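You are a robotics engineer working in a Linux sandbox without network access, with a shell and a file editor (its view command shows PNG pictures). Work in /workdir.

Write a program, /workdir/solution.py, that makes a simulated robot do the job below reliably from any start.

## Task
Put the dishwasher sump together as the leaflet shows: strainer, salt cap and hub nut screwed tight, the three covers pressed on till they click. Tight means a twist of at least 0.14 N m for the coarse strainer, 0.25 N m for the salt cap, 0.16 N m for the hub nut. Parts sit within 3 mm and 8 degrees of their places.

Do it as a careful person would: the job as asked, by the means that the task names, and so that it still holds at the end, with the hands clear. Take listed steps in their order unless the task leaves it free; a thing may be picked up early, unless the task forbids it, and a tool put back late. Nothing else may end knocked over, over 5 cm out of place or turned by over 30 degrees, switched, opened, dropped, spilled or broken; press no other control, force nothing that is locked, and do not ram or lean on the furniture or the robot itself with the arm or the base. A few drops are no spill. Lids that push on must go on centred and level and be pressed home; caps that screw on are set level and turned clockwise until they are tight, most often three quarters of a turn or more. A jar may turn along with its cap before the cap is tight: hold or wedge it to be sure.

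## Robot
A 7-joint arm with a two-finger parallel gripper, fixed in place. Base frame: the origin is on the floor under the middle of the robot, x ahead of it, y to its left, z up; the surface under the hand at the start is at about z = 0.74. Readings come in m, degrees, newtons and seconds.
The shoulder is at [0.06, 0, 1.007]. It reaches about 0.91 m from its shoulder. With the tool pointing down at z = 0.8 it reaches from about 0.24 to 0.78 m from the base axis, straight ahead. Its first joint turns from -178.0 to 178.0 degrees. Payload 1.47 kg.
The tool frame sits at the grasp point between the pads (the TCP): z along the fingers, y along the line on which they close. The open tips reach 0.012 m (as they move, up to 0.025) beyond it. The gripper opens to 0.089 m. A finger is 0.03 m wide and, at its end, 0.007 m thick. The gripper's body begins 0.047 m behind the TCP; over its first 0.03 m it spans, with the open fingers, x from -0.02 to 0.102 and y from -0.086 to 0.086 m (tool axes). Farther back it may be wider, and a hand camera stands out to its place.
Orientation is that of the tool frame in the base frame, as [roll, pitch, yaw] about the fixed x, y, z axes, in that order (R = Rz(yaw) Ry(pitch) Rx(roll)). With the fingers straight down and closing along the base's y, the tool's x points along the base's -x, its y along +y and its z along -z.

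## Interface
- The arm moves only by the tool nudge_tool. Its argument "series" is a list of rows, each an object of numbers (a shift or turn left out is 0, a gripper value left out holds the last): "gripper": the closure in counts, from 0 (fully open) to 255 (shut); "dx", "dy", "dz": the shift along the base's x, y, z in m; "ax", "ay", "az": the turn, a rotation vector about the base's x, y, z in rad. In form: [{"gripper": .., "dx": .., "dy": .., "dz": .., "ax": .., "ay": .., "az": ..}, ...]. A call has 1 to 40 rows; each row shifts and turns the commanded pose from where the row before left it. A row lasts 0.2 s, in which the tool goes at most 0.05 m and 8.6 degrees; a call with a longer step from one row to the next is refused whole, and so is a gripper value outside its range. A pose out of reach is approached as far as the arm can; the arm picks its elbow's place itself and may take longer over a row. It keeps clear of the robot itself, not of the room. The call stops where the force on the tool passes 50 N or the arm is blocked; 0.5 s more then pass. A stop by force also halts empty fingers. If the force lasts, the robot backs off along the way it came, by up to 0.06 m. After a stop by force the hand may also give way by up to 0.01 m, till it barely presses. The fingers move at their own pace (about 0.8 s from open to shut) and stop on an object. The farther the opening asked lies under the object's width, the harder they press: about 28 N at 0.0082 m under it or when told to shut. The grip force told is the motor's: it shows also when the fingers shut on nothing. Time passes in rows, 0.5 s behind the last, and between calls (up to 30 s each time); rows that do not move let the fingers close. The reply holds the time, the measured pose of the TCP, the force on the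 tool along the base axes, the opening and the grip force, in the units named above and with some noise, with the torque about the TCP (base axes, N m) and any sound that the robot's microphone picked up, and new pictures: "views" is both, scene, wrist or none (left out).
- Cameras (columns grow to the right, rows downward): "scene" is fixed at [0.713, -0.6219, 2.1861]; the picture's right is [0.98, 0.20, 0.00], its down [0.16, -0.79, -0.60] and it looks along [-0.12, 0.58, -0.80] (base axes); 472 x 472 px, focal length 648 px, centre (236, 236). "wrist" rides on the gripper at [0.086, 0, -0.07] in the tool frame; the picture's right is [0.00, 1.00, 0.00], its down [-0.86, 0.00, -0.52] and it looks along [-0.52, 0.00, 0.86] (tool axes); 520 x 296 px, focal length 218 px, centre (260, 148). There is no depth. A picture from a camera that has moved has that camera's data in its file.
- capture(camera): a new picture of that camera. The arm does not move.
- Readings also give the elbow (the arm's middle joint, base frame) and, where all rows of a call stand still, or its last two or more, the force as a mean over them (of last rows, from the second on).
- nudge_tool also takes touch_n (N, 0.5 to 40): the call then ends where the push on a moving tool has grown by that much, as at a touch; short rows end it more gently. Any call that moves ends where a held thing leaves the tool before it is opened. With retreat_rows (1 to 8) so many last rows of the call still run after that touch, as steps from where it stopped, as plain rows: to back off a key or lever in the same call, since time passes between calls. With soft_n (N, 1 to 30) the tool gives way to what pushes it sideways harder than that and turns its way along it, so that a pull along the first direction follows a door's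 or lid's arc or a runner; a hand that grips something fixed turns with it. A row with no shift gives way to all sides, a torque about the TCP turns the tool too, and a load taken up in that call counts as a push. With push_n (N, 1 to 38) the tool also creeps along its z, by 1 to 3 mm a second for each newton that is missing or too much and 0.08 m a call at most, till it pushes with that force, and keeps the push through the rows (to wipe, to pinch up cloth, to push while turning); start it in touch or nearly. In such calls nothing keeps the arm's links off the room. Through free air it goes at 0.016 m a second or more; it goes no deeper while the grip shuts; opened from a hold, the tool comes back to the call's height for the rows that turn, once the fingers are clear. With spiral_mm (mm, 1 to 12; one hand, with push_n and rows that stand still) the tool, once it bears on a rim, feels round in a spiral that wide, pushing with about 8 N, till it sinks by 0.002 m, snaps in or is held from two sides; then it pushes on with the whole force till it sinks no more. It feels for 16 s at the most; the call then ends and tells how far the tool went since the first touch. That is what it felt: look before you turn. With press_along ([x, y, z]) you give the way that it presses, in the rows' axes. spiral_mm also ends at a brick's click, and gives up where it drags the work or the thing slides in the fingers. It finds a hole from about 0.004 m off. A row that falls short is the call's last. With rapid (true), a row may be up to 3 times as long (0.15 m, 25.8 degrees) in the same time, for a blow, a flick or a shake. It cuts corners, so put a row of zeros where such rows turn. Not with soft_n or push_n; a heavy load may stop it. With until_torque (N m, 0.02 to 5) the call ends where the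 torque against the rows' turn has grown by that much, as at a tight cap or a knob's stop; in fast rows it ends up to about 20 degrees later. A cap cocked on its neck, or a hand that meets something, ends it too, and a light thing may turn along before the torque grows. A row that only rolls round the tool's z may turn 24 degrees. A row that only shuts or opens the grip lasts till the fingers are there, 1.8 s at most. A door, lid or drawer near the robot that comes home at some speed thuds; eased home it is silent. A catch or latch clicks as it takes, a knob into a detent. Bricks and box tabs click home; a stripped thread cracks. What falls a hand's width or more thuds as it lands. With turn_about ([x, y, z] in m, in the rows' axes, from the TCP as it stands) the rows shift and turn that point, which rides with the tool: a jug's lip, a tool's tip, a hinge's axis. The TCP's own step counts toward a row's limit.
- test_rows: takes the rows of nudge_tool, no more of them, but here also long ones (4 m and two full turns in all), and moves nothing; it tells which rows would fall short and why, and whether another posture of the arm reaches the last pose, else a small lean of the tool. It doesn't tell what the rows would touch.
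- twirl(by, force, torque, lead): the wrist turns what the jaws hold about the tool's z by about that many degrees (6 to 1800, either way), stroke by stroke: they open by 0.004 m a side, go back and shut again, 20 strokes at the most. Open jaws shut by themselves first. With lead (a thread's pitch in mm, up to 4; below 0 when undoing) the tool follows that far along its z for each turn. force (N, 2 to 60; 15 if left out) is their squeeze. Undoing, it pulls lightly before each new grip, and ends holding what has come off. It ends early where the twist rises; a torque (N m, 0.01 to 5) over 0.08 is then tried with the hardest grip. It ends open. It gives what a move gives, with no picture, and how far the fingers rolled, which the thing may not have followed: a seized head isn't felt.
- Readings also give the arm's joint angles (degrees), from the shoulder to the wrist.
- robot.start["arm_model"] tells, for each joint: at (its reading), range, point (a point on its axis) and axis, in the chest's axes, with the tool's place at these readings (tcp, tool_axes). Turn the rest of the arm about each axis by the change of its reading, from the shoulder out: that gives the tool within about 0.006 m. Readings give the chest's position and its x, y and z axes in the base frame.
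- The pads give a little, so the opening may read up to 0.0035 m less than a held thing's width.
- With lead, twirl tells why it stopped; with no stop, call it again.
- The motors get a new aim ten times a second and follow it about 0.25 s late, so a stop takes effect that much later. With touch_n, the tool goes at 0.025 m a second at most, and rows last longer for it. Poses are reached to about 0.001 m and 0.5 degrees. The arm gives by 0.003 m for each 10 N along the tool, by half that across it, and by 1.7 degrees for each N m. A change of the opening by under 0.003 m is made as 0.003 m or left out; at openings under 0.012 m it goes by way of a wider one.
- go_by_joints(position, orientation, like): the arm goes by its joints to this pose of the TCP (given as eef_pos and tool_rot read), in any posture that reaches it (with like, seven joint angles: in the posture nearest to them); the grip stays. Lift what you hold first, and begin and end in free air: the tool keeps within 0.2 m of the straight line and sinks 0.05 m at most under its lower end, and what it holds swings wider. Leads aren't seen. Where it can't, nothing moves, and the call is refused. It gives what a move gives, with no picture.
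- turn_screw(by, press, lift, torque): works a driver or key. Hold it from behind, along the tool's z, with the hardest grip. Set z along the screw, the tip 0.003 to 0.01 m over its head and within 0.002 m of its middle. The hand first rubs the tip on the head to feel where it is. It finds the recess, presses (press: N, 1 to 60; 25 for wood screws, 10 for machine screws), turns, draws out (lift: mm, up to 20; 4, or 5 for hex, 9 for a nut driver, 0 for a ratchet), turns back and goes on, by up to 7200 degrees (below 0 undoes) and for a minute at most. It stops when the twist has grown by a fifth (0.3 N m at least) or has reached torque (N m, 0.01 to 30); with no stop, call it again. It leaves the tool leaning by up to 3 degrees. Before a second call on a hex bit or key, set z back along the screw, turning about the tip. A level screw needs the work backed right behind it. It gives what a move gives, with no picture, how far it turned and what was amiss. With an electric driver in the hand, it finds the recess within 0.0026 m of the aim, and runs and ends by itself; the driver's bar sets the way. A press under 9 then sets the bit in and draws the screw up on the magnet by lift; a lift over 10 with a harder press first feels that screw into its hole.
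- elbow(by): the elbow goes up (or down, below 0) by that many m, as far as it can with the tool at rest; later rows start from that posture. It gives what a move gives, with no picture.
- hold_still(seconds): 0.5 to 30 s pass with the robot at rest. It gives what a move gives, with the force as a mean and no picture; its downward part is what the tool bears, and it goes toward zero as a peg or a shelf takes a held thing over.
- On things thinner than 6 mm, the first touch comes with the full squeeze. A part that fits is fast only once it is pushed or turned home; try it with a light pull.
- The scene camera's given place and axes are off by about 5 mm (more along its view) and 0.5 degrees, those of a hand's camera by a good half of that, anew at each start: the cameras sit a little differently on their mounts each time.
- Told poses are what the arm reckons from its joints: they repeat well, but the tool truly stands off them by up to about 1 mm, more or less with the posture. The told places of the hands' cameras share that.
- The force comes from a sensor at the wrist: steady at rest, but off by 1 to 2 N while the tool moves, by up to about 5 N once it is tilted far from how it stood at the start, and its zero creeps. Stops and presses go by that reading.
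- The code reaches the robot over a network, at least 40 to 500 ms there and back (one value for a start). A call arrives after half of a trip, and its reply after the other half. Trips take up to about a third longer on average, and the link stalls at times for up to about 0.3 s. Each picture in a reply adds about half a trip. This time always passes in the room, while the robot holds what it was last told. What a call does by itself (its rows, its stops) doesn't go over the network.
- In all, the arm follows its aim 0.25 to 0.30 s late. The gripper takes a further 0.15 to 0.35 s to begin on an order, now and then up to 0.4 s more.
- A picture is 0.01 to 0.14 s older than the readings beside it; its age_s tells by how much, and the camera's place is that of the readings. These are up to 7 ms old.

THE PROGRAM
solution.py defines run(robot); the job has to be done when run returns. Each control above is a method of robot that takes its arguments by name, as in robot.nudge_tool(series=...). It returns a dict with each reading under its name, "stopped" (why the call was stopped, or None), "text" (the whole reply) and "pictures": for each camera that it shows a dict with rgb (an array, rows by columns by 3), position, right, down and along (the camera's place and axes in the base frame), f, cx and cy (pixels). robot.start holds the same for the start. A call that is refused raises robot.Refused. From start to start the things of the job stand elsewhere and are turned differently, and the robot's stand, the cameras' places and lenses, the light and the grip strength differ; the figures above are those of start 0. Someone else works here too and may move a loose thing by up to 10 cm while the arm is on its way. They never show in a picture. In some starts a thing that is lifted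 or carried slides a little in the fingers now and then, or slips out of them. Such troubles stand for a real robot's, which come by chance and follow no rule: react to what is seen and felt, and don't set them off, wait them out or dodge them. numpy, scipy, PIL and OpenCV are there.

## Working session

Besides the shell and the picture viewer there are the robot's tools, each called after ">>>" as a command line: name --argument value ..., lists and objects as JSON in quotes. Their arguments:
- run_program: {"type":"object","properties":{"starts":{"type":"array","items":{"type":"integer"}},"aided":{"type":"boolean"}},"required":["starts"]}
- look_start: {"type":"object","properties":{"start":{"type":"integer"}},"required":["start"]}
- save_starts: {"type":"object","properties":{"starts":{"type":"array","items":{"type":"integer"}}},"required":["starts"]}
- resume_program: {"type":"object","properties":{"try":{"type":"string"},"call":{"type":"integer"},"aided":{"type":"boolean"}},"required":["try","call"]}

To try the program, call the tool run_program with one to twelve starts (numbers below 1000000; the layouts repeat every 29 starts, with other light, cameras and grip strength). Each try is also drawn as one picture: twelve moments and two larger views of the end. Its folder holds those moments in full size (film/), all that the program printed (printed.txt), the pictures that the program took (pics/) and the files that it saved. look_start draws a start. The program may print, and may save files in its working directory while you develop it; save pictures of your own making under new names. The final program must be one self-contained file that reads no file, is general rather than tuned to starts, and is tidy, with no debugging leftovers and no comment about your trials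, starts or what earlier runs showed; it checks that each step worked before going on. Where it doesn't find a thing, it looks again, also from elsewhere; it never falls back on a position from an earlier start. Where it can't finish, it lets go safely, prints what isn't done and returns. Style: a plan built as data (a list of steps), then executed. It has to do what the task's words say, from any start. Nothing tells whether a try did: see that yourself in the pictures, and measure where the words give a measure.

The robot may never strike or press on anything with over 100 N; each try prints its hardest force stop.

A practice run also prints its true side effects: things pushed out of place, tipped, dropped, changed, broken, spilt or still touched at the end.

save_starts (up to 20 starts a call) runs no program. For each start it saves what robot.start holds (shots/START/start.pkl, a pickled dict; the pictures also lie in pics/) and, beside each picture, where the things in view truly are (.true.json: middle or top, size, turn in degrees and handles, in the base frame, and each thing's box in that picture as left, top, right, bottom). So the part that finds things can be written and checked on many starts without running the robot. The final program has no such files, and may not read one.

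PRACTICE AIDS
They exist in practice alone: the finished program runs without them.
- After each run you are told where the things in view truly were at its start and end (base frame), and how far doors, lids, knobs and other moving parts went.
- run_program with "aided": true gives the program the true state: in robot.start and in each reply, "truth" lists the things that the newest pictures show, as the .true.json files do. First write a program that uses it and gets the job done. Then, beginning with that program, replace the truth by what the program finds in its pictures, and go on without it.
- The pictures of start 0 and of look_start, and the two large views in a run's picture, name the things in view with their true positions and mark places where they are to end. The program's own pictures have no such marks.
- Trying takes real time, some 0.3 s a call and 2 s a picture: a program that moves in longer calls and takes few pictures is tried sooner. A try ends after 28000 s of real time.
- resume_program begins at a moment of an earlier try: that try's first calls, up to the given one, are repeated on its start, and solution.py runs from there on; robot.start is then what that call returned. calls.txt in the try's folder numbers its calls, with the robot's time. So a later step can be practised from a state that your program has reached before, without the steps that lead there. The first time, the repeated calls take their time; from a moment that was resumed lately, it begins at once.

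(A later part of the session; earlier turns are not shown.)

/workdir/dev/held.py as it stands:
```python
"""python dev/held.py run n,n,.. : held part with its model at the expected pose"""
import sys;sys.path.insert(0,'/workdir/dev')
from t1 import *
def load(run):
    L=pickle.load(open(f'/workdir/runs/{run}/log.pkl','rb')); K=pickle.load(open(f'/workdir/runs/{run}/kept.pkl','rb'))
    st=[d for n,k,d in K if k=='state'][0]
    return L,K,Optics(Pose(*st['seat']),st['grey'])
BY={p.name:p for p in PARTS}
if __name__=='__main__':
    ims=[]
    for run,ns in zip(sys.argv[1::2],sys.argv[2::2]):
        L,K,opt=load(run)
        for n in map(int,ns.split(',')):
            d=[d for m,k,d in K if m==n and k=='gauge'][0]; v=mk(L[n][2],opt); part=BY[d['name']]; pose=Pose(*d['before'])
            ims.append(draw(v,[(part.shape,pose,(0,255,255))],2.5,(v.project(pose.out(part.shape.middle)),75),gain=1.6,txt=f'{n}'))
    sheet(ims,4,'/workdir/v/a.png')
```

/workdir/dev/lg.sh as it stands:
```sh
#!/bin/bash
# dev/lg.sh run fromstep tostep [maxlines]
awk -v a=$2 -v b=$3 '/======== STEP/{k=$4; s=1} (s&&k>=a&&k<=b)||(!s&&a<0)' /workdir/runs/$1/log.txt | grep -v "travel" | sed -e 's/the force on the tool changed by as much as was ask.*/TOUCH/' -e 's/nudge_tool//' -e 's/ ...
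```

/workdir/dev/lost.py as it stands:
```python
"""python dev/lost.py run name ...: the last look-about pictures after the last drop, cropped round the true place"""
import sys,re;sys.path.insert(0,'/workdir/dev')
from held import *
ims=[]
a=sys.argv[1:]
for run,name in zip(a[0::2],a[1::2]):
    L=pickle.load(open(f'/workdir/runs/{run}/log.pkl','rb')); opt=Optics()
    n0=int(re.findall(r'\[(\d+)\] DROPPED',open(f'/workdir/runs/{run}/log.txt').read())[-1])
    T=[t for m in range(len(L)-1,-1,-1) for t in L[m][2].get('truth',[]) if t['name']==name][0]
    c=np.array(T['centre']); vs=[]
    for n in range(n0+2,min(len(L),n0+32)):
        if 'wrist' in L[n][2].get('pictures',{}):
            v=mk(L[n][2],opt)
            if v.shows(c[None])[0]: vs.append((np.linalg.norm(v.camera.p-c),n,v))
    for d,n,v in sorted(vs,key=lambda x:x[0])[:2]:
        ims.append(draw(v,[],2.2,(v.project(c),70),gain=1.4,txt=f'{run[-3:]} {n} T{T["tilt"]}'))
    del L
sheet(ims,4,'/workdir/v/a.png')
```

```bash
cd /workdir && cat src/h_grips.py src/i_pilot.py
```

```text
# ------------------------------------------------------------------ choosing grips

def hand_balls(opening):
    """Balls (x, y, z, radius) that outline the hand, in the tool frame."""
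    tip, half = tip_reach(opening) / MM, opening / 2 / MM
    finger = [(x, half + y, tip + z, 0) for z, thick in ((0, 7), (-6, 8.5), (-14, 10.5), (-28, 12), (-44, 14))
              for y in (0, thick) for x in (-15, -7.5, 0, 7.5, 15)]
    side = np.array(finger + [(0, half + 11, tip - 56, 17), (0, 0.7 * half + 35, -68, 20), (0, 28, -67, 20), (0, 22, -100, 34)])
    middle = [(0, 0, -67, 20), (0, 0, -135, 48), (0, 0, -175, 45), (0, 0, -215, 45), (92, 0, -82, 24), (60, 0, -108, 20), (-45, 0, -105, 27)]
    return np.vstack([side, side * [1, -1, 1, 1], middle]) * MM


def placed(balls, p, R):
    """The balls in each of the frames with origins p and axes R."""
    centres = balls[:, :3] @ np.swapaxes(R, -1, -2) + p[..., None, :]
    return np.concatenate([centres, np.broadcast_to(balls[:, 3:], centres.shape[:-1] + (1,))], -1)


@dataclass
class Hold:
    """A way to hold a part: its pose in the tool frame, its width there, how poor a way it is, and how far out on a wing."""
    pose: Pose
    width: float
    cost: float = 0.0
    wing: float = 0.0

    @property
    def pitch(self):
        return angle_between(self.pose.axis, -Z)

    def is_straight(self):
        return self.pitch < 3

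    def is_handy(self):
        return self.pitch < 50 and not self.wing

    def is_central(self):
        return not self.wing


@dataclass
class Reach:
    """Where the tool is, how far open and at which joint angles, to take a part or let it go."""
    tool: Pose
    opening: float
    cost: float
    angles: np.ndarray = None


def wall_holds(ring):
    """A soft ring stays round only if it is taken by its wall; one that lies aslant, well down over its high side."""
    wall, holds = 9.5 * MM, []
    for side in (1, -1):
        for slant, depth, cost in ((0, -0.8, 0), (10, 0.5, 2), (14, 1.5, 0.5), (18, 1.5, 0), (18, 0.5, 2.5)):
            R = turn(X, side * slant)
            inner_tip = np.array([0, side * wall / 2, tip_reach(wall) - depth * MM])
            holds.append(Hold(Pose(inner_tip + R @ Y * side * (ring.radius - wall), R @ tool_axes(0)), wall, cost))
    return holds


@cache
def holds_of(part):
    """The ways to hold the part with the fingers closing across its axis, the best first."""
    found, least = wall_holds(part.shape) if part.soft else [], 0.15 if part.shape.thin else 0.3
    for band in part.bands:
        radius, low, high, wing = np.multiply([*band, 0][:4], MM)
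        tip, line = tip_reach(2 * radius), np.linspace(low, high, 25)[:, None] * Z + wing * X
        body = hand_balls(2 * radius)
        body = body[body[:, 3] > 0]
        for pitch, depth, aside in grid(span(180, 7.5)[1:], [-4, -1, 0.8, 2.5, 4, 6, 8, 11, 14], span(12, 4)):
            R = turn(Y, pitch) @ tool_axes(0)
            pose = Pose(np.array([aside * MM, 0, tip - depth * MM]) - R @ line.mean(0), R)
            x, _, z = pose.out(line).T
            pressed = np.clip((tip - z) / (5 * MM), 0, 1) * (z > tip - 30 * MM) * np.clip((14 * MM - abs(x)) / (3 * MM), 0, 1)
            share = min(1.0, pressed.mean() * (high - low) / min(high - low, 18 * MM))
            hx, hy, hz = pose.out(part.shape.hub.hull).T
            in_the_way = ((abs(hy) > radius + 0.4 * MM) & (abs(hx) < 16 * MM) & (hz < tip + 1.2 * MM)).any()
            if share > least and not in_the_way and (part.shape.distance(pose.into(body[:, :3])) - body[:, 3]).min() > 5 * MM:
                off_centre = pressed @ x / pressed.sum() / (9 * MM)
                cost = min(abs(pitch), 60) ** 2 / 1200 + abs(pitch) / 60 + 4 * (1 - share) ** 2 + off_centre ** 2
                found.append(Hold(pose, 2 * radius, cost, wing))
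    return sorted(found, key=lambda hold: hold.cost)


class Planner:
    """Finds holds with which the arm reaches a part both where it lies and where it is to go."""
    DRAW = 0.065

    def __init__(self, chain, bench):
        self.chain, self.bench = chain, bench
        self.failed = []

    @staticmethod
    def as_it_lies(part, pose, wing=0.0):
        """The part's pose turned about its own axis in all ways that the fingers can take, as (cost, pose).
        Fingers that close askew on the spray arm turn it a little, about where they take it."""
        if part.shape.hub is part.shape:
            return [(0.0, pose @ Pose(np.zeros(3), turn(Z, yaw))) for yaw in span(180, 7.5)[1:]]
        return [(abs(skew) / 20 + max(0, abs(skew) - 10) / 4, pose @ Pose(turn(Z, yaw) @ X * wing, turn(Z, yaw + skew)) @ Pose(-wing * X))
                for yaw in (0, 180) for skew in span(45, 5)]

    def reach(self, part, hold, rests, lying=None, limit=np.inf):
        """The best Reach for the hold on the part in one of the rests, which are (cost, pose); or None."""
        if not rests:
            return None
        back = hold.pose.inverse()
        cost, R = np.array([cost for cost, _ in rests]), np.array([pose.R for _, pose in rests])
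        p, R = np.array([pose.p for _, pose in rests]) + R @ back.p, R @ back.R
        slack, roll = self.chain.slack(p, R[..., 2]), abs(self.chain.roll(p, R))
        cost = cost + (roll / 130) ** 2 + np.clip(1 - slack / 0.015, 0, 1) + np.clip(R[:, 2, 2] + 0.7, 0, 1) * 6
        for tool in self.failed:
            cost += 3 * (np.linalg.norm(p - tool.p, axis=1) < 0.015) * (R[..., 1] @ tool.R[:, 1]) ** 8
        hover = np.minimum(self.chain.slack(p - 0.07 * R[..., 2], R[..., 2]), self.chain.slack(p + 0.06 * Z, R[..., 2]))
        keep = (slack > 0) & (hover > -0.004) & (roll < 145) & (R[:, 2, 2] < -0.35) & (cost < limit)
        if not keep.any():
            return None
        p, R, cost = p[keep], R[keep], cost[keep]
        winged = lying is not None and part.shape.hub is not part.shape
        found = []
        for spare, extra in ((0.044, 0.0), (0.014, 0.1)) if winged else ((0.014, 0.0), (0.007, 0.7)):
            opening = min(hold.width + spare, Arm.FULL)
            shut, wide = hand_balls(hold.width), hand_balls(opening)
            balls = placed(np.vstack([shut, wide] + [wide - [0, 0, back, 0] for back in (0.015, 0.04)]), p, R)
            surfaces = (self.bench.to_surfaces(balls[..., :3]) - np.where(balls[..., 3] > 0, balls[..., 3] + 4 * MM, 0)).min(1)
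            things = (self.bench.to_things(balls[..., :3], part) - balls[..., 3]).min(1)
            if winged:
                things = np.minimum(things, (part.shape.distance(lying.into(balls[:, len(shut):, :3])) - balls[:, len(shut):, 3]).min(1) + 3 * MM)
            total = cost + extra + 2 * np.clip(1 - surfaces / (4 * MM), 0, 1) ** 2 + 3 * np.clip(1 - things / (12 * MM), 0, 1) ** 2
            found += [Reach(Pose(p[k], R[k]), opening, total[k]) for k in np.flatnonzero((surfaces > 0.5 * MM) & (things > MM) & (total < limit))]
        for reach in sorted(found, key=lambda reach: reach.cost)[:8]:
            reach.angles = self.chain.posture(reach.tool)
            if reach.angles is not None and self.bench.room(self.chain.spheres(reach.angles), part) > 0.01:
                if all(self.chain.solve(near, reach.angles, plain=False) is not None for near in (reach.tool @ Pose(-0.07 * Z), reach.tool.shifted(0.06 * Z))):
                    return reach
        return None

    def transfer(self, part, *wishes):
        """The best way to take the part for the first wish that can be met, as (Hold, Reach); or None.
        A wish is a list of rests to take it to, a bound on the cost, and a test of the hold."""
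        pose, takes = self.bench.poses[part], {}
        lies = {wing: self.as_it_lies(part, pose, wing) for wing in {hold.wing for hold in holds_of(part)}}
        for rests, limit, suits in wishes:
            best = None
            for k, hold in enumerate(holds_of(part)):
                if hold.cost >= limit or not suits(hold):
                    continue
                take, tried = takes.get(k, (None, 0))
                if take is None and tried < limit:
                    takes[k] = take, tried = self.reach(part, hold, lies[hold.wing], pose, limit - hold.cost), limit
                give = take and self.reach(part, hold, rests, None, limit - hold.cost - take.cost)
                if give:
                    best, limit = (hold, take), hold.cost + take.cost + give.cost - 0.1
            if best:
                return best
        return None

    def rake(self, part):
        """The best Reach for a corner of the shut fingertips behind a flat part or a wing, with a free lane to draw it along; or None."""
        bench, shape, pose, lanes = self.bench, part.shape, self.bench.poses[part], []
        winged = shape.hub is not shape
        tops, radius, depth = ([[x, 0, shape.wing[-1]] for x in (0.08, -0.08)], 0.016, 0.007) if winged else ([Z * shape.height], shape.radius, shape.height - 1.5 * MM)
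        for top in tops:
            near = pose.out(shape.hull[np.linalg.norm(shape.hull - top, axis=1) < 0.045])
            for yaw in span(180, 10)[1:]:
                lane = Pose(pose.out(top), turn(Z, yaw))
                swept = near - np.linspace(0, self.DRAW + 0.005, 12)[:, None, None] * lane.R[:, 0]
                free = bench.to_surfaces(swept).min() > -2 * MM and bench.to_things(swept, part).min() > 3 * MM and bench.is_on_table(swept).all()
                if free and not (winged and abs(lane.R[:, 0] @ pose.R[:, 0]) > 0.5):
                    lanes.append((3 * (1 - lane.R[:, 0] @ self.chain.outward(lane.p)) + np.ptp(bench.ground(swept)) / 0.012 + (pose.p[2] + 0.03 - lane.p[2]) / 0.005, lane))
        ways = []
        for lean in (15, 30, 45, 55, 62, 68):
            R = tool_axes(0, lean)
            corner = np.array([radius + depth * np.tan(np.radians(lean)) + 4 * MM, 0, -depth])
            tool = Pose(corner - R @ [-0.015, 0, tip_reach(0.004)], R)
            ways.append(self.reach(part, Hold(tool.inverse(), 0.004), [(cost + lean / 30, lane) for cost, lane in lanes]))
        return min(filter(None, ways), key=lambda reach: reach.cost, default=None)

    def spare_spots(self, part):
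        """A few free places on the boards within easy reach."""
        (spots, room), chosen = self.bench.free_spots(part), []
        for spot in spots[np.argsort(np.abs(self.chain.radius(spots) - 0.48) / 0.1 - np.minimum(room, 0.05) / 0.02)]:
            if len(chosen) < 4 and all(np.linalg.norm(spot - other) > 0.05 for other in chosen):
                chosen.append(spot)
        return chosen

    def spare_rests(self, part, upright):
        """Rests at the spare spots: standing, or lying, best with the top towards the robot."""
        shape, rests = part.shape, []
        for spot in self.spare_spots(part):
            if upright:
                turns = [(0.0, turn(Z, yaw)) for yaw in range(0, 360, 15)]
            else:
                turns = [(abs(yaw) / 60, turn(Z, self.chain.bearing(spot) + 180 + yaw) @ turn(Y, tilt) @ turn(Z, roll))
                         for tilt in shape.topples()[:1] for yaw in span(90, 22.5) for roll in (0, 180)]
            poses = [(cost, self.bench.settled(shape, Pose(spot - R @ shape.middle, R))) for cost, R in turns]
            rests += [(cost + drop / 2, pose.shifted(Z * (1 + drop) * MM)) for cost, pose in poses if self.bench.has_room(part, pose) for drop in (0, 5, 10)]
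        return rests

    def spare_place(self, part, hold):
        """The Reach for standing or laying the held part at a spare spot, or None."""
        return self.reach(part, hold, self.spare_rests(part, True)) or self.reach(part, hold, self.spare_rests(part, False))

    def any_place(self, part, hold):
        """The Reach for putting the part down at a spare spot with the fingers straight down, however it hangs in them; or None."""
        hull = hold.pose.out(part.shape.hull)
        lowest = Pose(-np.array([*hull.mean(0)[:2], max(tip_reach(hold.width), hull[:, 2].max()) + 2 * MM]))
        return self.reach(part, hold, [(0.0, Pose(spot, tool_axes(yaw)) @ lowest @ hold.pose) for spot in self.spare_spots(part) for yaw in range(0, 360, 15)])



# ------------------------------------------------------------------ getting about

class Pilot:
    """Takes the hand, and the part that it holds, clear over the things on the bench."""
    OVER_ALL = TABLE + 0.095

    def __init__(self, arm, bench):
        self.arm, self.chain, self.bench = arm, arm.chain, bench
        self.part = self.hold = None

    @property
    def load(self):
        """Where the held part is."""
        return self.arm.pose @ self.hold.pose

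    def outline(self, opening):
        balls = hand_balls(opening)
        if self.part:
            hull = self.hold.pose.out(self.part.shape.hull[::3])
            balls = np.vstack([balls, np.column_stack([hull, 0 * hull[:, 0]])])
        return balls

    def is_clear(self, start, end, outline):
        """Whether the arm stays well over everything as its joints go from start to end."""
        for angles in np.linspace(start, end, 3 + int(np.abs(end - start).max() / 4)):
            tool = self.chain.forward(angles)[0]
            balls = np.vstack([placed(outline, tool.p, tool.R), self.chain.spheres(angles)])
            if (balls[:, 2] - balls[:, 3]).min() < self.OVER_ALL or self.bench.room(balls, self.part) < 0.025:
                return False
        return True

    def raised(self, pose, height):
        """The pose at no less than this height; the higher, the farther in from the leaflet."""
        if pose.p[2] >= height:
            return pose
        inward = max(0.0, self.chain.radius(pose.p) - np.interp(height, [0.92, 1.04], [0.9, 0.55]))
        return self.chain.within_reach(pose.shifted(Z * (height - pose.p[2]) - inward * self.chain.outward(pose.p)))

    def travel(self, goal, opening=None, like=None):
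        """Goes up no higher than it must, across by the joints, and down to the goal, in a posture like the given one."""
        arm, angles = self.arm, self.chain.posture(goal) if like is None else self.chain.solve(goal, like, plain=False)
        if angles is None:
            raise Setback("that is out of reach")
        if abs(arm.joints[2]) > 55:
            arm.follow([self.raised(arm.aim, 0.98)])
            arm.unwind()
        wider = opening is not None and opening > arm.opening + 0.01
        outline = np.vstack([self.outline(width) for width in [arm.opening] + [opening] * wider])
        for height in np.arange(0.85, 1.15, 0.015):
            start, end = self.raised(arm.aim, height), self.raised(goal, height)
            ends = self.chain.solve(start, arm.joints, plain=False), self.chain.solve(end, angles)
            if ends[0] is not None and ends[1] is not None and self.is_clear(*ends, outline):
                #DEV trace('travel', goal.p * 1000, 'at', height)
                across = (start is arm.aim or arm.follow([start])) and arm.swing(end, ends[1])
                if across and wider:
                    arm.fingers(opening)
                if not (across and arm.follow([goal], opening, look=True)):
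                    raise Setback(f"the arm stopped on its way ({arm.stopped})")
                return
        raise Setback("there is no free way")
```

```bash
cd /workdir && for s in 260 261 262 263 264 265 266 267; do echo "== $s"; dev/lg.sh 054_start$s 10 12 400 | awk '/STEP/{d=0} /DROPPED/{d=1} d' | grep -E "plan|gripped|TOUCH|SETBACK|down|lifted" | grep -v "on purpose" | cut -c1-120; done; grep -n "def tip_reach" -A6 src/*.py
```

```text
== 260
[293] plan bearing ring lean 2.12 [-0.6 0. 22.5] 0.23 52.00
[299] gripped [-0.2 -0.2 0.2] 37.70 38.00 27.80 [-0.1 0.6 0.6]
[300] lifted True [0.1 -0.2 0.1]
[305] {'touch_n': 4} -> [543.6 397. 888.8] F [-0.3, 0.3, 0.8] Tz 0.00 w 37.70 28.00 [] row 13: TOUCH
[305] down bearing ring 88.07 [0.3 -0.1] [-0.3 0.3 0.8]
[307] down bearing ring 64.20 [0.1 -1.1] [0. 0.6 0.3]
[368] plan thrust washer lean 0.00 [0. 0. 25.4] 1.35 44.00
[374] gripped [-0. 0.2 -0.3] 30.00 30.00 27.40 [0. 0.2 1.4]
[375] lifted False [-0.3 -0.1 -0.1]
[375] SETBACK thrust washer it slipped out of the fingers
[383] plan thrust washer lean 0.00 [-0. -0. 25.4] 1.52 44.00
[391] plan thrust washer lean 15.00 [-33.9 -0. 21.] 7.03 18.00
[397] {'touch_n': 3} -> [794.2 174.2 779.4] F [-0.2, 0.5, 0.9] Tz -0.03 w 3.60 1.00 [] row 11: TOUCH
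[399] {'touch_n': 6} -> [768.2 169.8 780.6] F [-0.1, 0.5, 0.6] Tz -0.03 w 3.60 0.00 [] row 9: TOUCH
[406] plan thrust washer lean 0.00 [-0. -0. 25.4] 1.38 44.00
[412] gripped [-0.7 0. 1.6] 0.00 30.00 22.10 [-0.4 0.8 2.8]
[412] SETBACK thrust washer the fingers did not close on it
[420] plan thrust washer lean 0.00 [0. 0. 25.4] 1.84 44.00
[426] gripped [0. -0.4 -0.2] 29.50 30.00 27.90 [-0.9 0.5 2.6]
[427] lifted False [-0.2 0.8 -1.3]
[427] SETBACK thrust washer it slipped out of the fingers
[435] plan thrust washer lean 0.00 [4. 0. 25.4] 2.15 44.00
[441] gripped [-0.1 -0. -0.3] 29.30 30.00 28.00 [-0.3 0.7 1.6]
[442] lifted True [-0.1 0. 0.1]
[447] down thrust washer 90.60 [-0.4 0.2] [-0.2 0.4 0.4]
== 261
[235] plan bearing ring lean 0.00 [-0. -0. 25.8] 0.63 52.00
[241] gripped [-0.5 -0.5 -1.] 38.00 38.00 27.90 [0.1 -0.1 1.6]
[242] lifted True [0. -0.1 -0.1]
[247] down bearing ring 64.08 [0.3 -0.] [0.7 -0. 1.]
[283] plan thrust washer lean 0.00 [-0. 0. 25.4] 2.73 44.00
[289] gripped [-0.1 -0. -0.4] 30.00 30.00 28.40 [0.5 -0. 1.7]
[290] lifted True [-0.2 0.2 0.1]
[291] SETBACK thrust washer the arm stopped on its way (stopped in row 6: the held thing left the tool; the commanded po
[298] plan thrust washer lean 0.00 [0. 0. 25.4] 1.43 44.00
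[304] gripped [0.2 -0.1 -0.2] 29.50 30.00 27.80 [-0.1 -0.4 1.6]
[305] lifted True [-0.2 -0.3 -0.6]
[310] down thrust washer 91.88 [-0.2 -0.1] [0.3 -0.3 -0.1]
== 262
[264] plan bearing ring lean 0.00 [-0. -0. 25.8] 0.91 52.00
[270] gripped [-0.3 -0.3 -0.6] 37.20 38.00 27.80 [0.5 0.8 -0.2]
[271] lifted True [0.2 0.2 -0.1]
[276] {'touch_n': 4} -> [641.3 293.9 892.6] F [0.1, 0.5, -0.3] Tz 0.00 w 37.20 27.90 [] row 12: TOUCH
[276] down bearing ring 89.28 [0.3 -0.8] [0.1 0.5 -0.3]
[278] down bearing ring 63.87 [0.1 -1.3] [0.2 0.4 -0.3]
[314] plan thrust washer lean 0.00 [4. -0. 25.4] 2.71 37.00
[319] {'touch_n': 4} -> [750.3 142.1 765.2] F [0.18, 0.69, 0.4] Tz 0.00 w 36.90 0.10 [] row 10: TOUCH
[321] gripped [-0.5 0.3 0.5] 29.90 30.00 27.40 [0.4 1. 0.1]
[322] lifted False [-0.3 0.1 -0.3]
[322] SETBACK thrust washer it slipped out of the fingers
[330] plan thrust washer lean 0.00 [8. -0. 25.4] 4.71 44.00
[336] gripped [-0.1 0.1 0.3] 29.60 30.00 27.80 [0.4 0.9 1.2]
[337] lifted True [-0.2 0.2 -0.2]
[338] SETBACK thrust washer the arm stopped on its way (stopped in row 5: the held thing left the tool; the commanded po
[345] plan thrust washer lean 0.00 [0. -0. 25.4] 4.44 44.00
[351] gripped [0.1 0.3 0.5] 29.90 30.00 28.30 [0.3 0.6 1.4]
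[352] lifted False [-0.3 -0.2 0.4]
[352] SETBACK thrust washer it slipped out of the fingers
[360] plan thrust washer lean 0.00 [0. -0. 25.4] 3.86 44.00
[366] gripped [-0.7 0.1 0.2] 29.10 30.00 27.40 [0.2 0.6 2.8]
[367] lifted True [-0. -0.1 -0.4]
[372] down thrust washer 88.15 [-0.1 -0.2] [0.8 0.7 -0.9]
== 263
[267] plan bearing ring lean 0.00 [-0. 0. 25.8] 0.71 52.00
[272] {'touch_n': 4} -> [650.2 -54.9 783.5] F [-1.2, -0.5, 1.1] Tz -0.01 w 51.20 0.70 [] row 9: TOUCH
[272] SETBACK bearing ring the fingers met something
[280] plan bearing ring lean 0.00 [-4. -0. 25.8] 2.42 52.00
[286] gripped [-0.1 -0.2 -1.] 37.60 38.00 27.90 [-0.3 -0.4 0.4]
[287] lifted True [-0.1 0.1 -0.1]
[292] {'touch_n': 4} -> [540.7 236.4 867.1] F [2.48, -0.42, 1.42] Tz 0.02 w 37.60 28.40 [] row 24: TOUCH
[292] down bearing ring 64.96 [0.8 -0.1] [2.5 -0.4 1.4]
[331] plan thrust washer lean 0.00 [8. -0. 25.4] 3.16 37.00
[337] gripped [0.5 -0. -0.6] 29.60 30.00 28.10 [-0.2 -0.5 0.9]
[338] lifted True [0.3 0.1 0.]
[340] SETBACK thrust washer the arm stopped on its way (the held thing left the tool; the commanded pose is now the meas
[367] SETBACK thrust washer it is not to be seen
[390] SETBACK thrust washer it is not to be seen
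[413] SETBACK thrust washer it is not to be seen
[436] SETBACK thrust washer it is not to be seen
[459] SETBACK thrust washer it is not to be seen
[482] SETBACK thrust washer it is not to be seen
== 264
[239] plan bearing ring lean 0.00 [-0. -0. 25.8] 0.61 52.00
[245] gripped [-0. 0.3 -1.6] 38.10 38.00 28.10 [0.8 -0. 0.9]
[246] lifted True [0.1 -0. -0.1]
[251] {'touch_n': 4} -> [519.9 355.7 891.6] F [0.5, -0.3, 0.6] Tz -0.01 w 38.10 28.20 [] row 13: TOUCH
[251] down bearing ring 88.25 [0.5 -0.3] [0.5 -0.3 0.6]
[253] down bearing ring 64.65 [0.1 -1.1] [0.4 0.3 0.2]
[309] SETBACK thrust washer it is not to be seen
[332] SETBACK thrust washer it is not to be seen
[355] SETBACK thrust washer it is not to be seen
[378] SETBACK thrust washer it is not to be seen
[401] SETBACK thrust washer it is not to be seen
[424] SETBACK thrust washer it is not to be seen
[447] SETBACK thrust washer it is not to be seen
== 265
[252] plan bearing ring lean 0.00 [-0. 0. 25.8] 0.64 52.00
[258] gripped [0. 0.4 -1.] 38.00 38.00 27.30 [-0.9 0.5 -0.2]
[259] lifted True [-0.6 0.4 -0.1]
[264] {'touch_n': 4} -> [535.5 310.5 891.3] F [-0.7, 0.3, 0.2] Tz 0.02 w 38.00 27.50 [] row 13: TOUCH
[264] down bearing ring 87.92 [-0. 0.1] [-0.7 0.3 0.2]
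[266] down bearing ring 64.52 [-0.9 -0.2] [-0.4 0.6 -0.3]
[302] plan thrust washer lean 0.00 [0. -0. 25.4] 1.31 44.00
[308] gripped [-0.4 -1.2 2.2] 0.00 30.00 21.90 [-0.8 -0.2 3.4]
[308] SETBACK thrust washer the fingers did not close on it
[316] plan thrust washer lean 0.00 [-0. -0. 25.4] 1.49 44.00
[322] gripped [-0.4 -0.9 2.1] 0.00 30.00 22.30 [-1.4 0.8 4.3]
[322] SETBACK thrust washer the fingers did not close on it
[330] plan thrust washer lean 0.00 [-0. 0. 25.4] 1.68 44.00
[336] gripped [-0.2 0.3 0.1] 29.60 30.00 27.60 [-0.5 0.2 1.8]
[337] lifted False [0.1 0.1 0.1]
[337] SETBACK thrust washer it slipped out of the fingers
[345] plan thrust washer lean 0.00 [0. -0. 25.4] 2.35 44.00
[351] gripped [0.4 -0. -0.1] 29.60 30.00 27.90 [-0.4 0.4 1.8]
[352] lifted True [0.2 0.2 -0.2]
[357] down thrust washer 88.45 [-0.1 0.3] [-0.6 -0.1 0.6]
== 266
[257] plan bearing ring lean 0.00 [0. 0. 25.8] 0.87 52.00
[263] gripped [-0.1 0.4 -0.8] 37.70 38.00 28.10 [0.3 0.4 0.4]
[264] lifted True [-0. 0.2 -0.1]
[269] down bearing ring 64.01 [-0.2 -0.1] [0.3 0.2 0.3]
[303] plan thrust washer lean 0.00 [-0. -0. 25.4] 1.27 44.00
[308] {'touch_n': 4} -> [675.7 45. 778.8] F [-0.3, 0.5, 0.8] Tz -0.03 w 43.90 0.00 [] row 9: TOUCH
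[310] gripped [-0.3 -0.2 2.8] 0.00 30.00 22.60 [0.3 0.2 0.6]
[310] SETBACK thrust washer the fingers did not close on it
[318] plan thrust washer lean 0.00 [0. -0. 25.4] 1.44 44.00
[324] gripped [-0.8 -0.1 -0.3] 29.60 30.00 27.80 [-0.2 -0.2 2.6]
[325] lifted True [-0.1 0. -0.2]
[330] down thrust washer 91.71 [0.2 0.2] [0.5 0.2 0.3]
== 267
[347] plan bearing ring lean 0.00 [0. -0. 25.8] 1.05 52.00
[353] gripped [-0.7 -0.6 -0.9] 37.70 38.00 28.30 [-0.1 -0.5 0.4]
[354] lifted True [-0.3 -0.6 -0.1]
[356] SETBACK bearing ring the arm stopped on its way (the held thing left the tool; the commanded pose is now the measu
[363] plan bearing ring lean 0.00 [4. -0. 25.8] 1.41 52.00
[369] gripped [-0.1 0.5 -0.8] 37.20 38.00 27.40 [-0.6 -0.3 -0.1]
[370] lifted True [-0.1 0. -0.2]
[375] {'touch_n': 4} -> [500.9 408.3 867.2] F [-2.76, 1.26, 2.04] Tz 0.01 w 37.20 27.90 [] row 24: TOUCH
[375] down bearing ring 65.24 [-0.6 0.4] [-2.8 1.3 2.]
[413] plan thrust washer lean 0.00 [-0. -0. 25.4] 1.31 44.00
[419] gripped [0.1 -0.1 -0.8] 29.50 30.00 27.80 [-0.5 -0.6 0.8]
[420] lifted True [0.2 -0.3 -0.1]
[425] down thrust washer 92.05 [0.2 -0.1] [-0.1 -0.7 -0.1]
src/d_vision.py:4:def tip_reach(opening):
src/d_vision.py-5-    """How far the fingertips stand beyond the TCP: they swing on links 55 mm long."""
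src/d_vision.py-6-    return np.sqrt(0.055 ** 2 - (opening / 2 - 0.009) ** 2) - 0.030
src/d_vision.py-7-
src/d_vision.py-8-
src/d_vision.py-9-def finger_blocks(opening):
src/d_vision.py-10-    """The corners of four convex blocks that hold the fingers and their links, in the tool frame."""
```

```bash
cd /workdir && python dev/lost.py 054_start264 "thrust washer" && cat src/g_world.py
```

```text
# ------------------------------------------------------------------ what is where

class Bench:
    """The things on the table, as far as they are known."""
    PEG, ASLANT = 0.009, 18

    def __init__(self, sump, sump_pose=None, boards=(), leaflet=None):
        self.sump, self.sump_pose, self.boards, self.leaflet = sump, sump_pose, boards, leaflet
        self.poses, self.misses = {}, []

    def seat(self, name):
        return self.sump_pose @ Pose(self.sump.seat(name))

    def is_at_a_seat(self, pose):
        return pose.tilt < 9 and any(np.hypot(*self.seat(name).into(pose.p)[:2]) < 4 * MM for name in Sump.SEATS)

    def off_peg(self, pose):
        """The level way from the seal's peg to the pose."""
        ways = [(pose.p - place.out([*Board.PEGS[0][:2], 0] * np.array(MM))) * [1, 1, 0] for board, place in self.boards if len(board.knobs) > 1]
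        return ways[0] if ways else X

    def is_round_peg(self, pose):
        at_its_height = abs(pose.p[2] - TABLE - Board.THICK - self.PEG) < 2 * MM
        return pose.tilt < 12 and np.linalg.norm(self.off_peg(pose)) < (0.04 if at_its_height else 0.012)

    def showing(self, part, pose):
        return part.sunk if part.sunk and self.is_at_a_seat(pose) else part.shape

    def to_surfaces(self, points):
        """How far the points are from the table, the boards and the sump."""
        d = np.minimum(points[..., 2] - TABLE, self.sump.distance(self.sump_pose.into(points)))
        for board, pose in self.boards:
            d = np.minimum(d, board.distance(pose.into(points)))
        return d

    def to_things(self, points, but=None):
        """How far the points are from the leaflet and from all parts but one."""
        d = Leaflet().distance(self.leaflet.into(points)) - 3 * MM
        low, high = points.reshape(-1, 3).min(0), points.reshape(-1, 3).max(0)
        for part, pose in self.poses.items():
            if part is not but and box_distance(pose.out(part.shape.middle), low, high) < part.shape.extent + 0.08:
                d = np.minimum(d, part.shape.distance(pose.into(points)))
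        return d

    def room(self, balls, but=None):
        """The least gap between the balls (x, y, z, radius) and anything."""
        return (np.minimum(self.to_surfaces(balls[..., :3]), self.to_things(balls[..., :3], but)) - balls[..., 3]).min(-1)

    def off_board(self, points):
        """The level way from the nearest board to each point."""
        ways = []
        for _, board in self.boards:
            local = board.into(points) * [1, 1, 0]
            ways.append((local - np.clip(local, [-Board.HALF[0], -Board.HALF[1], 0], [*Board.HALF, 0])) @ board.R.T)
        return np.take_along_axis(np.array(ways), np.linalg.norm(ways, axis=-1).argmin(0)[None, ..., None], 0)[0]

    def on_plate(self, points):
        return (np.abs(self.sump_pose.into(points)[..., :2]) < Sump.HALF).all(-1)

    def is_on_table(self, points):
        return self.sump_pose.into(points)[..., 1] > -0.2

    def ground(self, points):
        return TABLE + np.maximum(Board.THICK * (np.abs(self.off_board(points)).sum(-1) == 0), Sump.PLATE * self.on_plate(points))

    def standing(self, shape, points):
        """How the shape stands with its foot over each point: flat, or propped on a board's edge. Gives the
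        foot's place and the tilt as a rotation vector."""
        way = self.off_board(points)
        gap, tilt = np.linalg.norm(way, axis=1), 0.3
        for _ in range(3):
            tilt = np.arcsin(Board.THICK / np.maximum(shape.foot + gap / np.cos(tilt), 1.4 * Board.THICK))
        tilt *= (gap > 0) & (gap < shape.foot - MM) & ~self.on_plate(points)
        return np.column_stack([points[:, :2], self.ground(points) + shape.foot * np.sin(tilt)]), np.cross(Z, unit(way)) * tilt[:, None]

    def perches(self, part, points):
        """The places over the points at which the part could have landed on one that is fitted."""
        tops = [(other.shape, pose, np.column_stack([points[:, :2], np.full(len(points), pose.p[2] + other.shape.height)]))
                for other, pose in self.poses.items() if other is not part and self.is_at_a_seat(pose)]
        return np.vstack([np.zeros((0, 3))] + [top[shape.distance(pose.into(top)) < 4 * MM] for shape, pose, top in tops])

    def settled(self, shape, pose):
        """The pose, raised or lowered till the shape rests on the table or a board."""
        hull = pose.out(shape.hull)
        return pose.shifted(Z * (self.ground(hull) - hull[:, 2]).max())

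    def free_spots(self, part):
        """Places on the boards where the part can be put down, each with how far it is from the next thing."""
        spots = np.vstack([pose.out(flat_grid(0.12, 0.02) + Z * Board.THICK) for _, pose in self.boards])
        rim = spots[:, None] + np.vstack([ring_edges(share * (part.shape.hub.extent + 0.008), 0.006)[:, :3] for share in (0.5, 1)])
        level = (self.to_surfaces(rim) > 0.0055).all(1) & (self.ground(rim) == TABLE + Board.THICK).all(1)
        room = self.to_things(rim, part).min(1)
        return spots[level & (room > 0.005)], room[level & (room > 0.005)]

    def merit(self, part, views, pose, expected=False):
        """How well the part in this pose explains the views, from 0 to 1. A glint may take the colour
        from a part, so where it is expected it need only look other than bare wood."""
        shape = self.showing(part, pose)
        tint, wood = (tinted(views, paint, pose.out(shape.skin), np.zeros((1, 3)))[0] for paint in (part.paint, WOOD))
        return agreement(views, shape, pose) * np.sqrt(min(1.0, max(tint / 0.7, expected * (1 - 2 * wood))))

    def has_room(self, part, pose):
        hull = pose.out(part.shape.hull)
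        return self.to_surfaces(hull).min() > -MM and self.to_things(hull, part).min() > 4 * MM

    def is_propped(self, part, pose):
        """Whether the part leans on something, well over its lowest point, and is not sunk in anything."""
        hull = pose.out(part.shape.hull)
        high = hull[hull[:, 2] > hull[:, 2].min() + 8 * MM]
        return len(high) > 0 and min(self.to_surfaces(high).min(), self.to_things(high, part).min()) < 5 * MM and self.to_surfaces(hull).min() > -4 * MM

    def clashes(self, part, pose):
        """Whether the part would stand in the wall of a collar."""
        return (self.sump.distance(self.sump_pose.into(pose.out(part.shape.hull) + MM * Z)) < -0.3 * MM).mean() > 0.03

    def refined(self, part, views, pose, expected=False):
        """The resting pose near this one that fits the views best, as (merit, pose)."""
        shape, views = self.showing(part, pose), facing(views, pose.out(part.shape.middle), 5)
        if expected and self.is_at_a_seat(pose):
            pose = fit(views, shape, pose, (2, 2, 1, 3, 3, 5))
            return self.merit(part, views, pose, expected), pose
        free = fit(views, shape, pose, (5, 5, 3, 7, 7, 5))
        middle, level = free.out(shape.middle), swing(free.axis, Z) @ free.R
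        floors = [TABLE, TABLE + Board.THICK, TABLE + Sump.PLATE] + [TABLE + Board.THICK + self.PEG] * shape.thin
        poses = [fit(views, shape, Pose(np.array([*middle[:2], floor]), level), (5, 5, 0.2, 0, 0, 5), reaches=(3, 2, 1.5, 1.5))
                 for floor in floors if free.tilt < max(9, shape.least_tilt) and abs(middle[2] - shape.middle[2] - floor) < 5.5 * MM]
        found = [(self.merit(part, views, flat, expected), flat) for flat in poses]
        if free.tilt > shape.least_tilt or not found:
            afloat = abs(self.settled(shape, free).p[2] - free.p[2]) > 6 * MM
            found.append((self.merit(part, views, free, expected) - 0.03 - 0.1 * afloat, free))
        merit, pose = max(found, key=lambda item: item[0])
        if part.soft and 12 <= pose.tilt < 25 and np.linalg.norm(self.off_peg(pose)) < 0.03:
            pose = self.settled(shape, Pose(pose.p, turn(unit(np.cross(Z, pose.axis)), self.ASLANT - pose.tilt) @ pose.R))
        return merit, pose

    def spots(self, part, views, points, step):
        """Rough poses of the part standing over the points, the likeliest first."""
        shape = part.shape
        feet, tilts = self.standing(shape, points)
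        if shape.thin:
            pegs = feet[feet[:, 2] == TABLE + Board.THICK] + Z * self.PEG
            feet, tilts = np.vstack([feet, pegs]), np.vstack([tilts, 0 * pegs])
        free = self.to_things(feet + shape.middle, part) > min(0.5 * shape.radius, shape.height)
        perches = self.perches(part, points)
        feet, tilts = np.vstack([feet[free], perches]), np.vstack([tilts[free], 0 * perches])
        cells = np.column_stack([np.floor(feet[:, :2] / 0.06), np.floor((feet[:, 2] - TABLE) / 0.03), np.round(tilts / 0.17)])
        _, group = np.unique(cells, axis=0, return_inverse=True)
        found = []
        for k in range(group.max(initial=-1) + 1):
            pose = Pose(feet[group == k].mean(0), spin(tilts[group == k].mean(0)))
            shifts, near = feet[group == k] - pose.p, facing(views, pose.p, 4)
            tint = tinted(near, part.paint, pose.out(shape.hub.skin), shifts)
            if tint.max() > 0.25:
                shifts, tint = shifts[tint > 0.25], np.minimum(tint[tint > 0.25], 0.7)
                score = match(near, shape.hub, pose, shifts, step / 3) + 0.6 * tint
                found.append((score.max(), pose.shifted(shifts[score.argmax()])))
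        best = []
        for _, pose in sorted(found, key=lambda item: -item[0]):
            if all(np.linalg.norm(pose.p - other.p) > 8 * MM for other in best):
                best.append(pose)
        return best

    def other_ways(self, part, views, pose, step, wedged):
        """Rough poses of the part at this spot that are not plain standing: turned, leaning or toppled, or else wedged between things."""
        shape, views = part.shape, facing(views, pose.p, 4)
        if shape.hub is not shape:
            poses = [Pose(pose.p, turn(Z, yaw) @ turn(Y, slope)) for yaw in range(0, 180, 3) for slope in ((14, -14, 22, -22) if wedged else (0, 6, -6))]
            return [pose for _, pose in search(views, shape, poses, grid(span(0.004, 0.002), span(0.004, 0.002), span(0.004, 0.004)), step / 3)[:3]]
        middle, found = pose.out(shape.middle), []
        for tilt in (40, 65, 115, 140) if wedged else shape.topples() + [self.ASLANT] * (shape.least_tilt < self.ASLANT):
            turns = [turn(Z, yaw) @ turn(Y, tilt) for yaw in range(0, 360 if tilt < 180 else 1, 12)]
            poses = [self.settled(shape, Pose(middle - R @ shape.middle, R)) for R in turns]
            rises = span(0.012, 0.006) if wedged else span(0.004, 0.004) - 0.004 * (tilt >= 45)
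            found += search(views, shape, poses, grid(span(0.021, step), span(0.021, step), rises), step / 3)[:2]
        return [pose for _, pose in found]

    def locate(self, part, views, points, step):
        """The part's likeliest pose over the points, as (merit, pose)."""
        spots, winged = self.spots(part, views, points, step), part.shape.hub is not part.shape
        found = [self.refined(part, views, pose) for pose in spots[:6] if not winged]
        for wedged, enough in ((False, 0.8), (True, 0.45)):
            for spot in spots[:6 if winged else 2]:
                if all(merit < enough for merit, _ in found):
                    ways = (self.refined(part, views, way) for way in self.other_ways(part, views, spot, step, wedged))
                    found += [(merit - 0.05, pose) for merit, pose in ways if not wedged or self.is_propped(part, pose)]
        misses = [place for missed, place in self.misses if missed is part]
        found = [(merit - 0.25 * self.clashes(part, pose) - 0.15 * sum(np.linalg.norm(pose.p - place) < 0.012 for place in misses), pose) for merit, pose in found]
        return max(found, key=lambda item: item[0], default=(0.0, None))

    def carry(self, old, new, half):
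        """Notes that the parts on a plate of this size have gone along with it."""
        self.poses.update({part: new @ old.inverse() @ pose for part, pose in self.poses.items() if (np.abs(old.into(pose.p)[:2]) < half).all()})

    def move_sump(self, pose):
        self.carry(self.sump_pose, pose, Sump.HALF)
        self.sump_pose = pose

    def follow_boards(self, views):
        """Notes where the views show a board to have been pushed to."""
        for k, (board, old) in enumerate(self.boards):
            near = [view for view in views if view.shows(old.out(board.edges(old.p)[:, :3])).mean() > 0.5]
            if near:
                pose = board_near(near, board, old)
                #DEV trace('board', board_merit(near, board, old), board_merit(near, board, pose), (pose.p - old.p) * 1000, twist_between(pose, old))
                if board_merit(near, board, pose) > max(1.1, board_merit(near, board, old) + 0.1 + np.linalg.norm(pose.p - old.p) / 0.1):
                    self.carry(old, pose, Board.HALF)
                    self.boards[k] = board, pose
```

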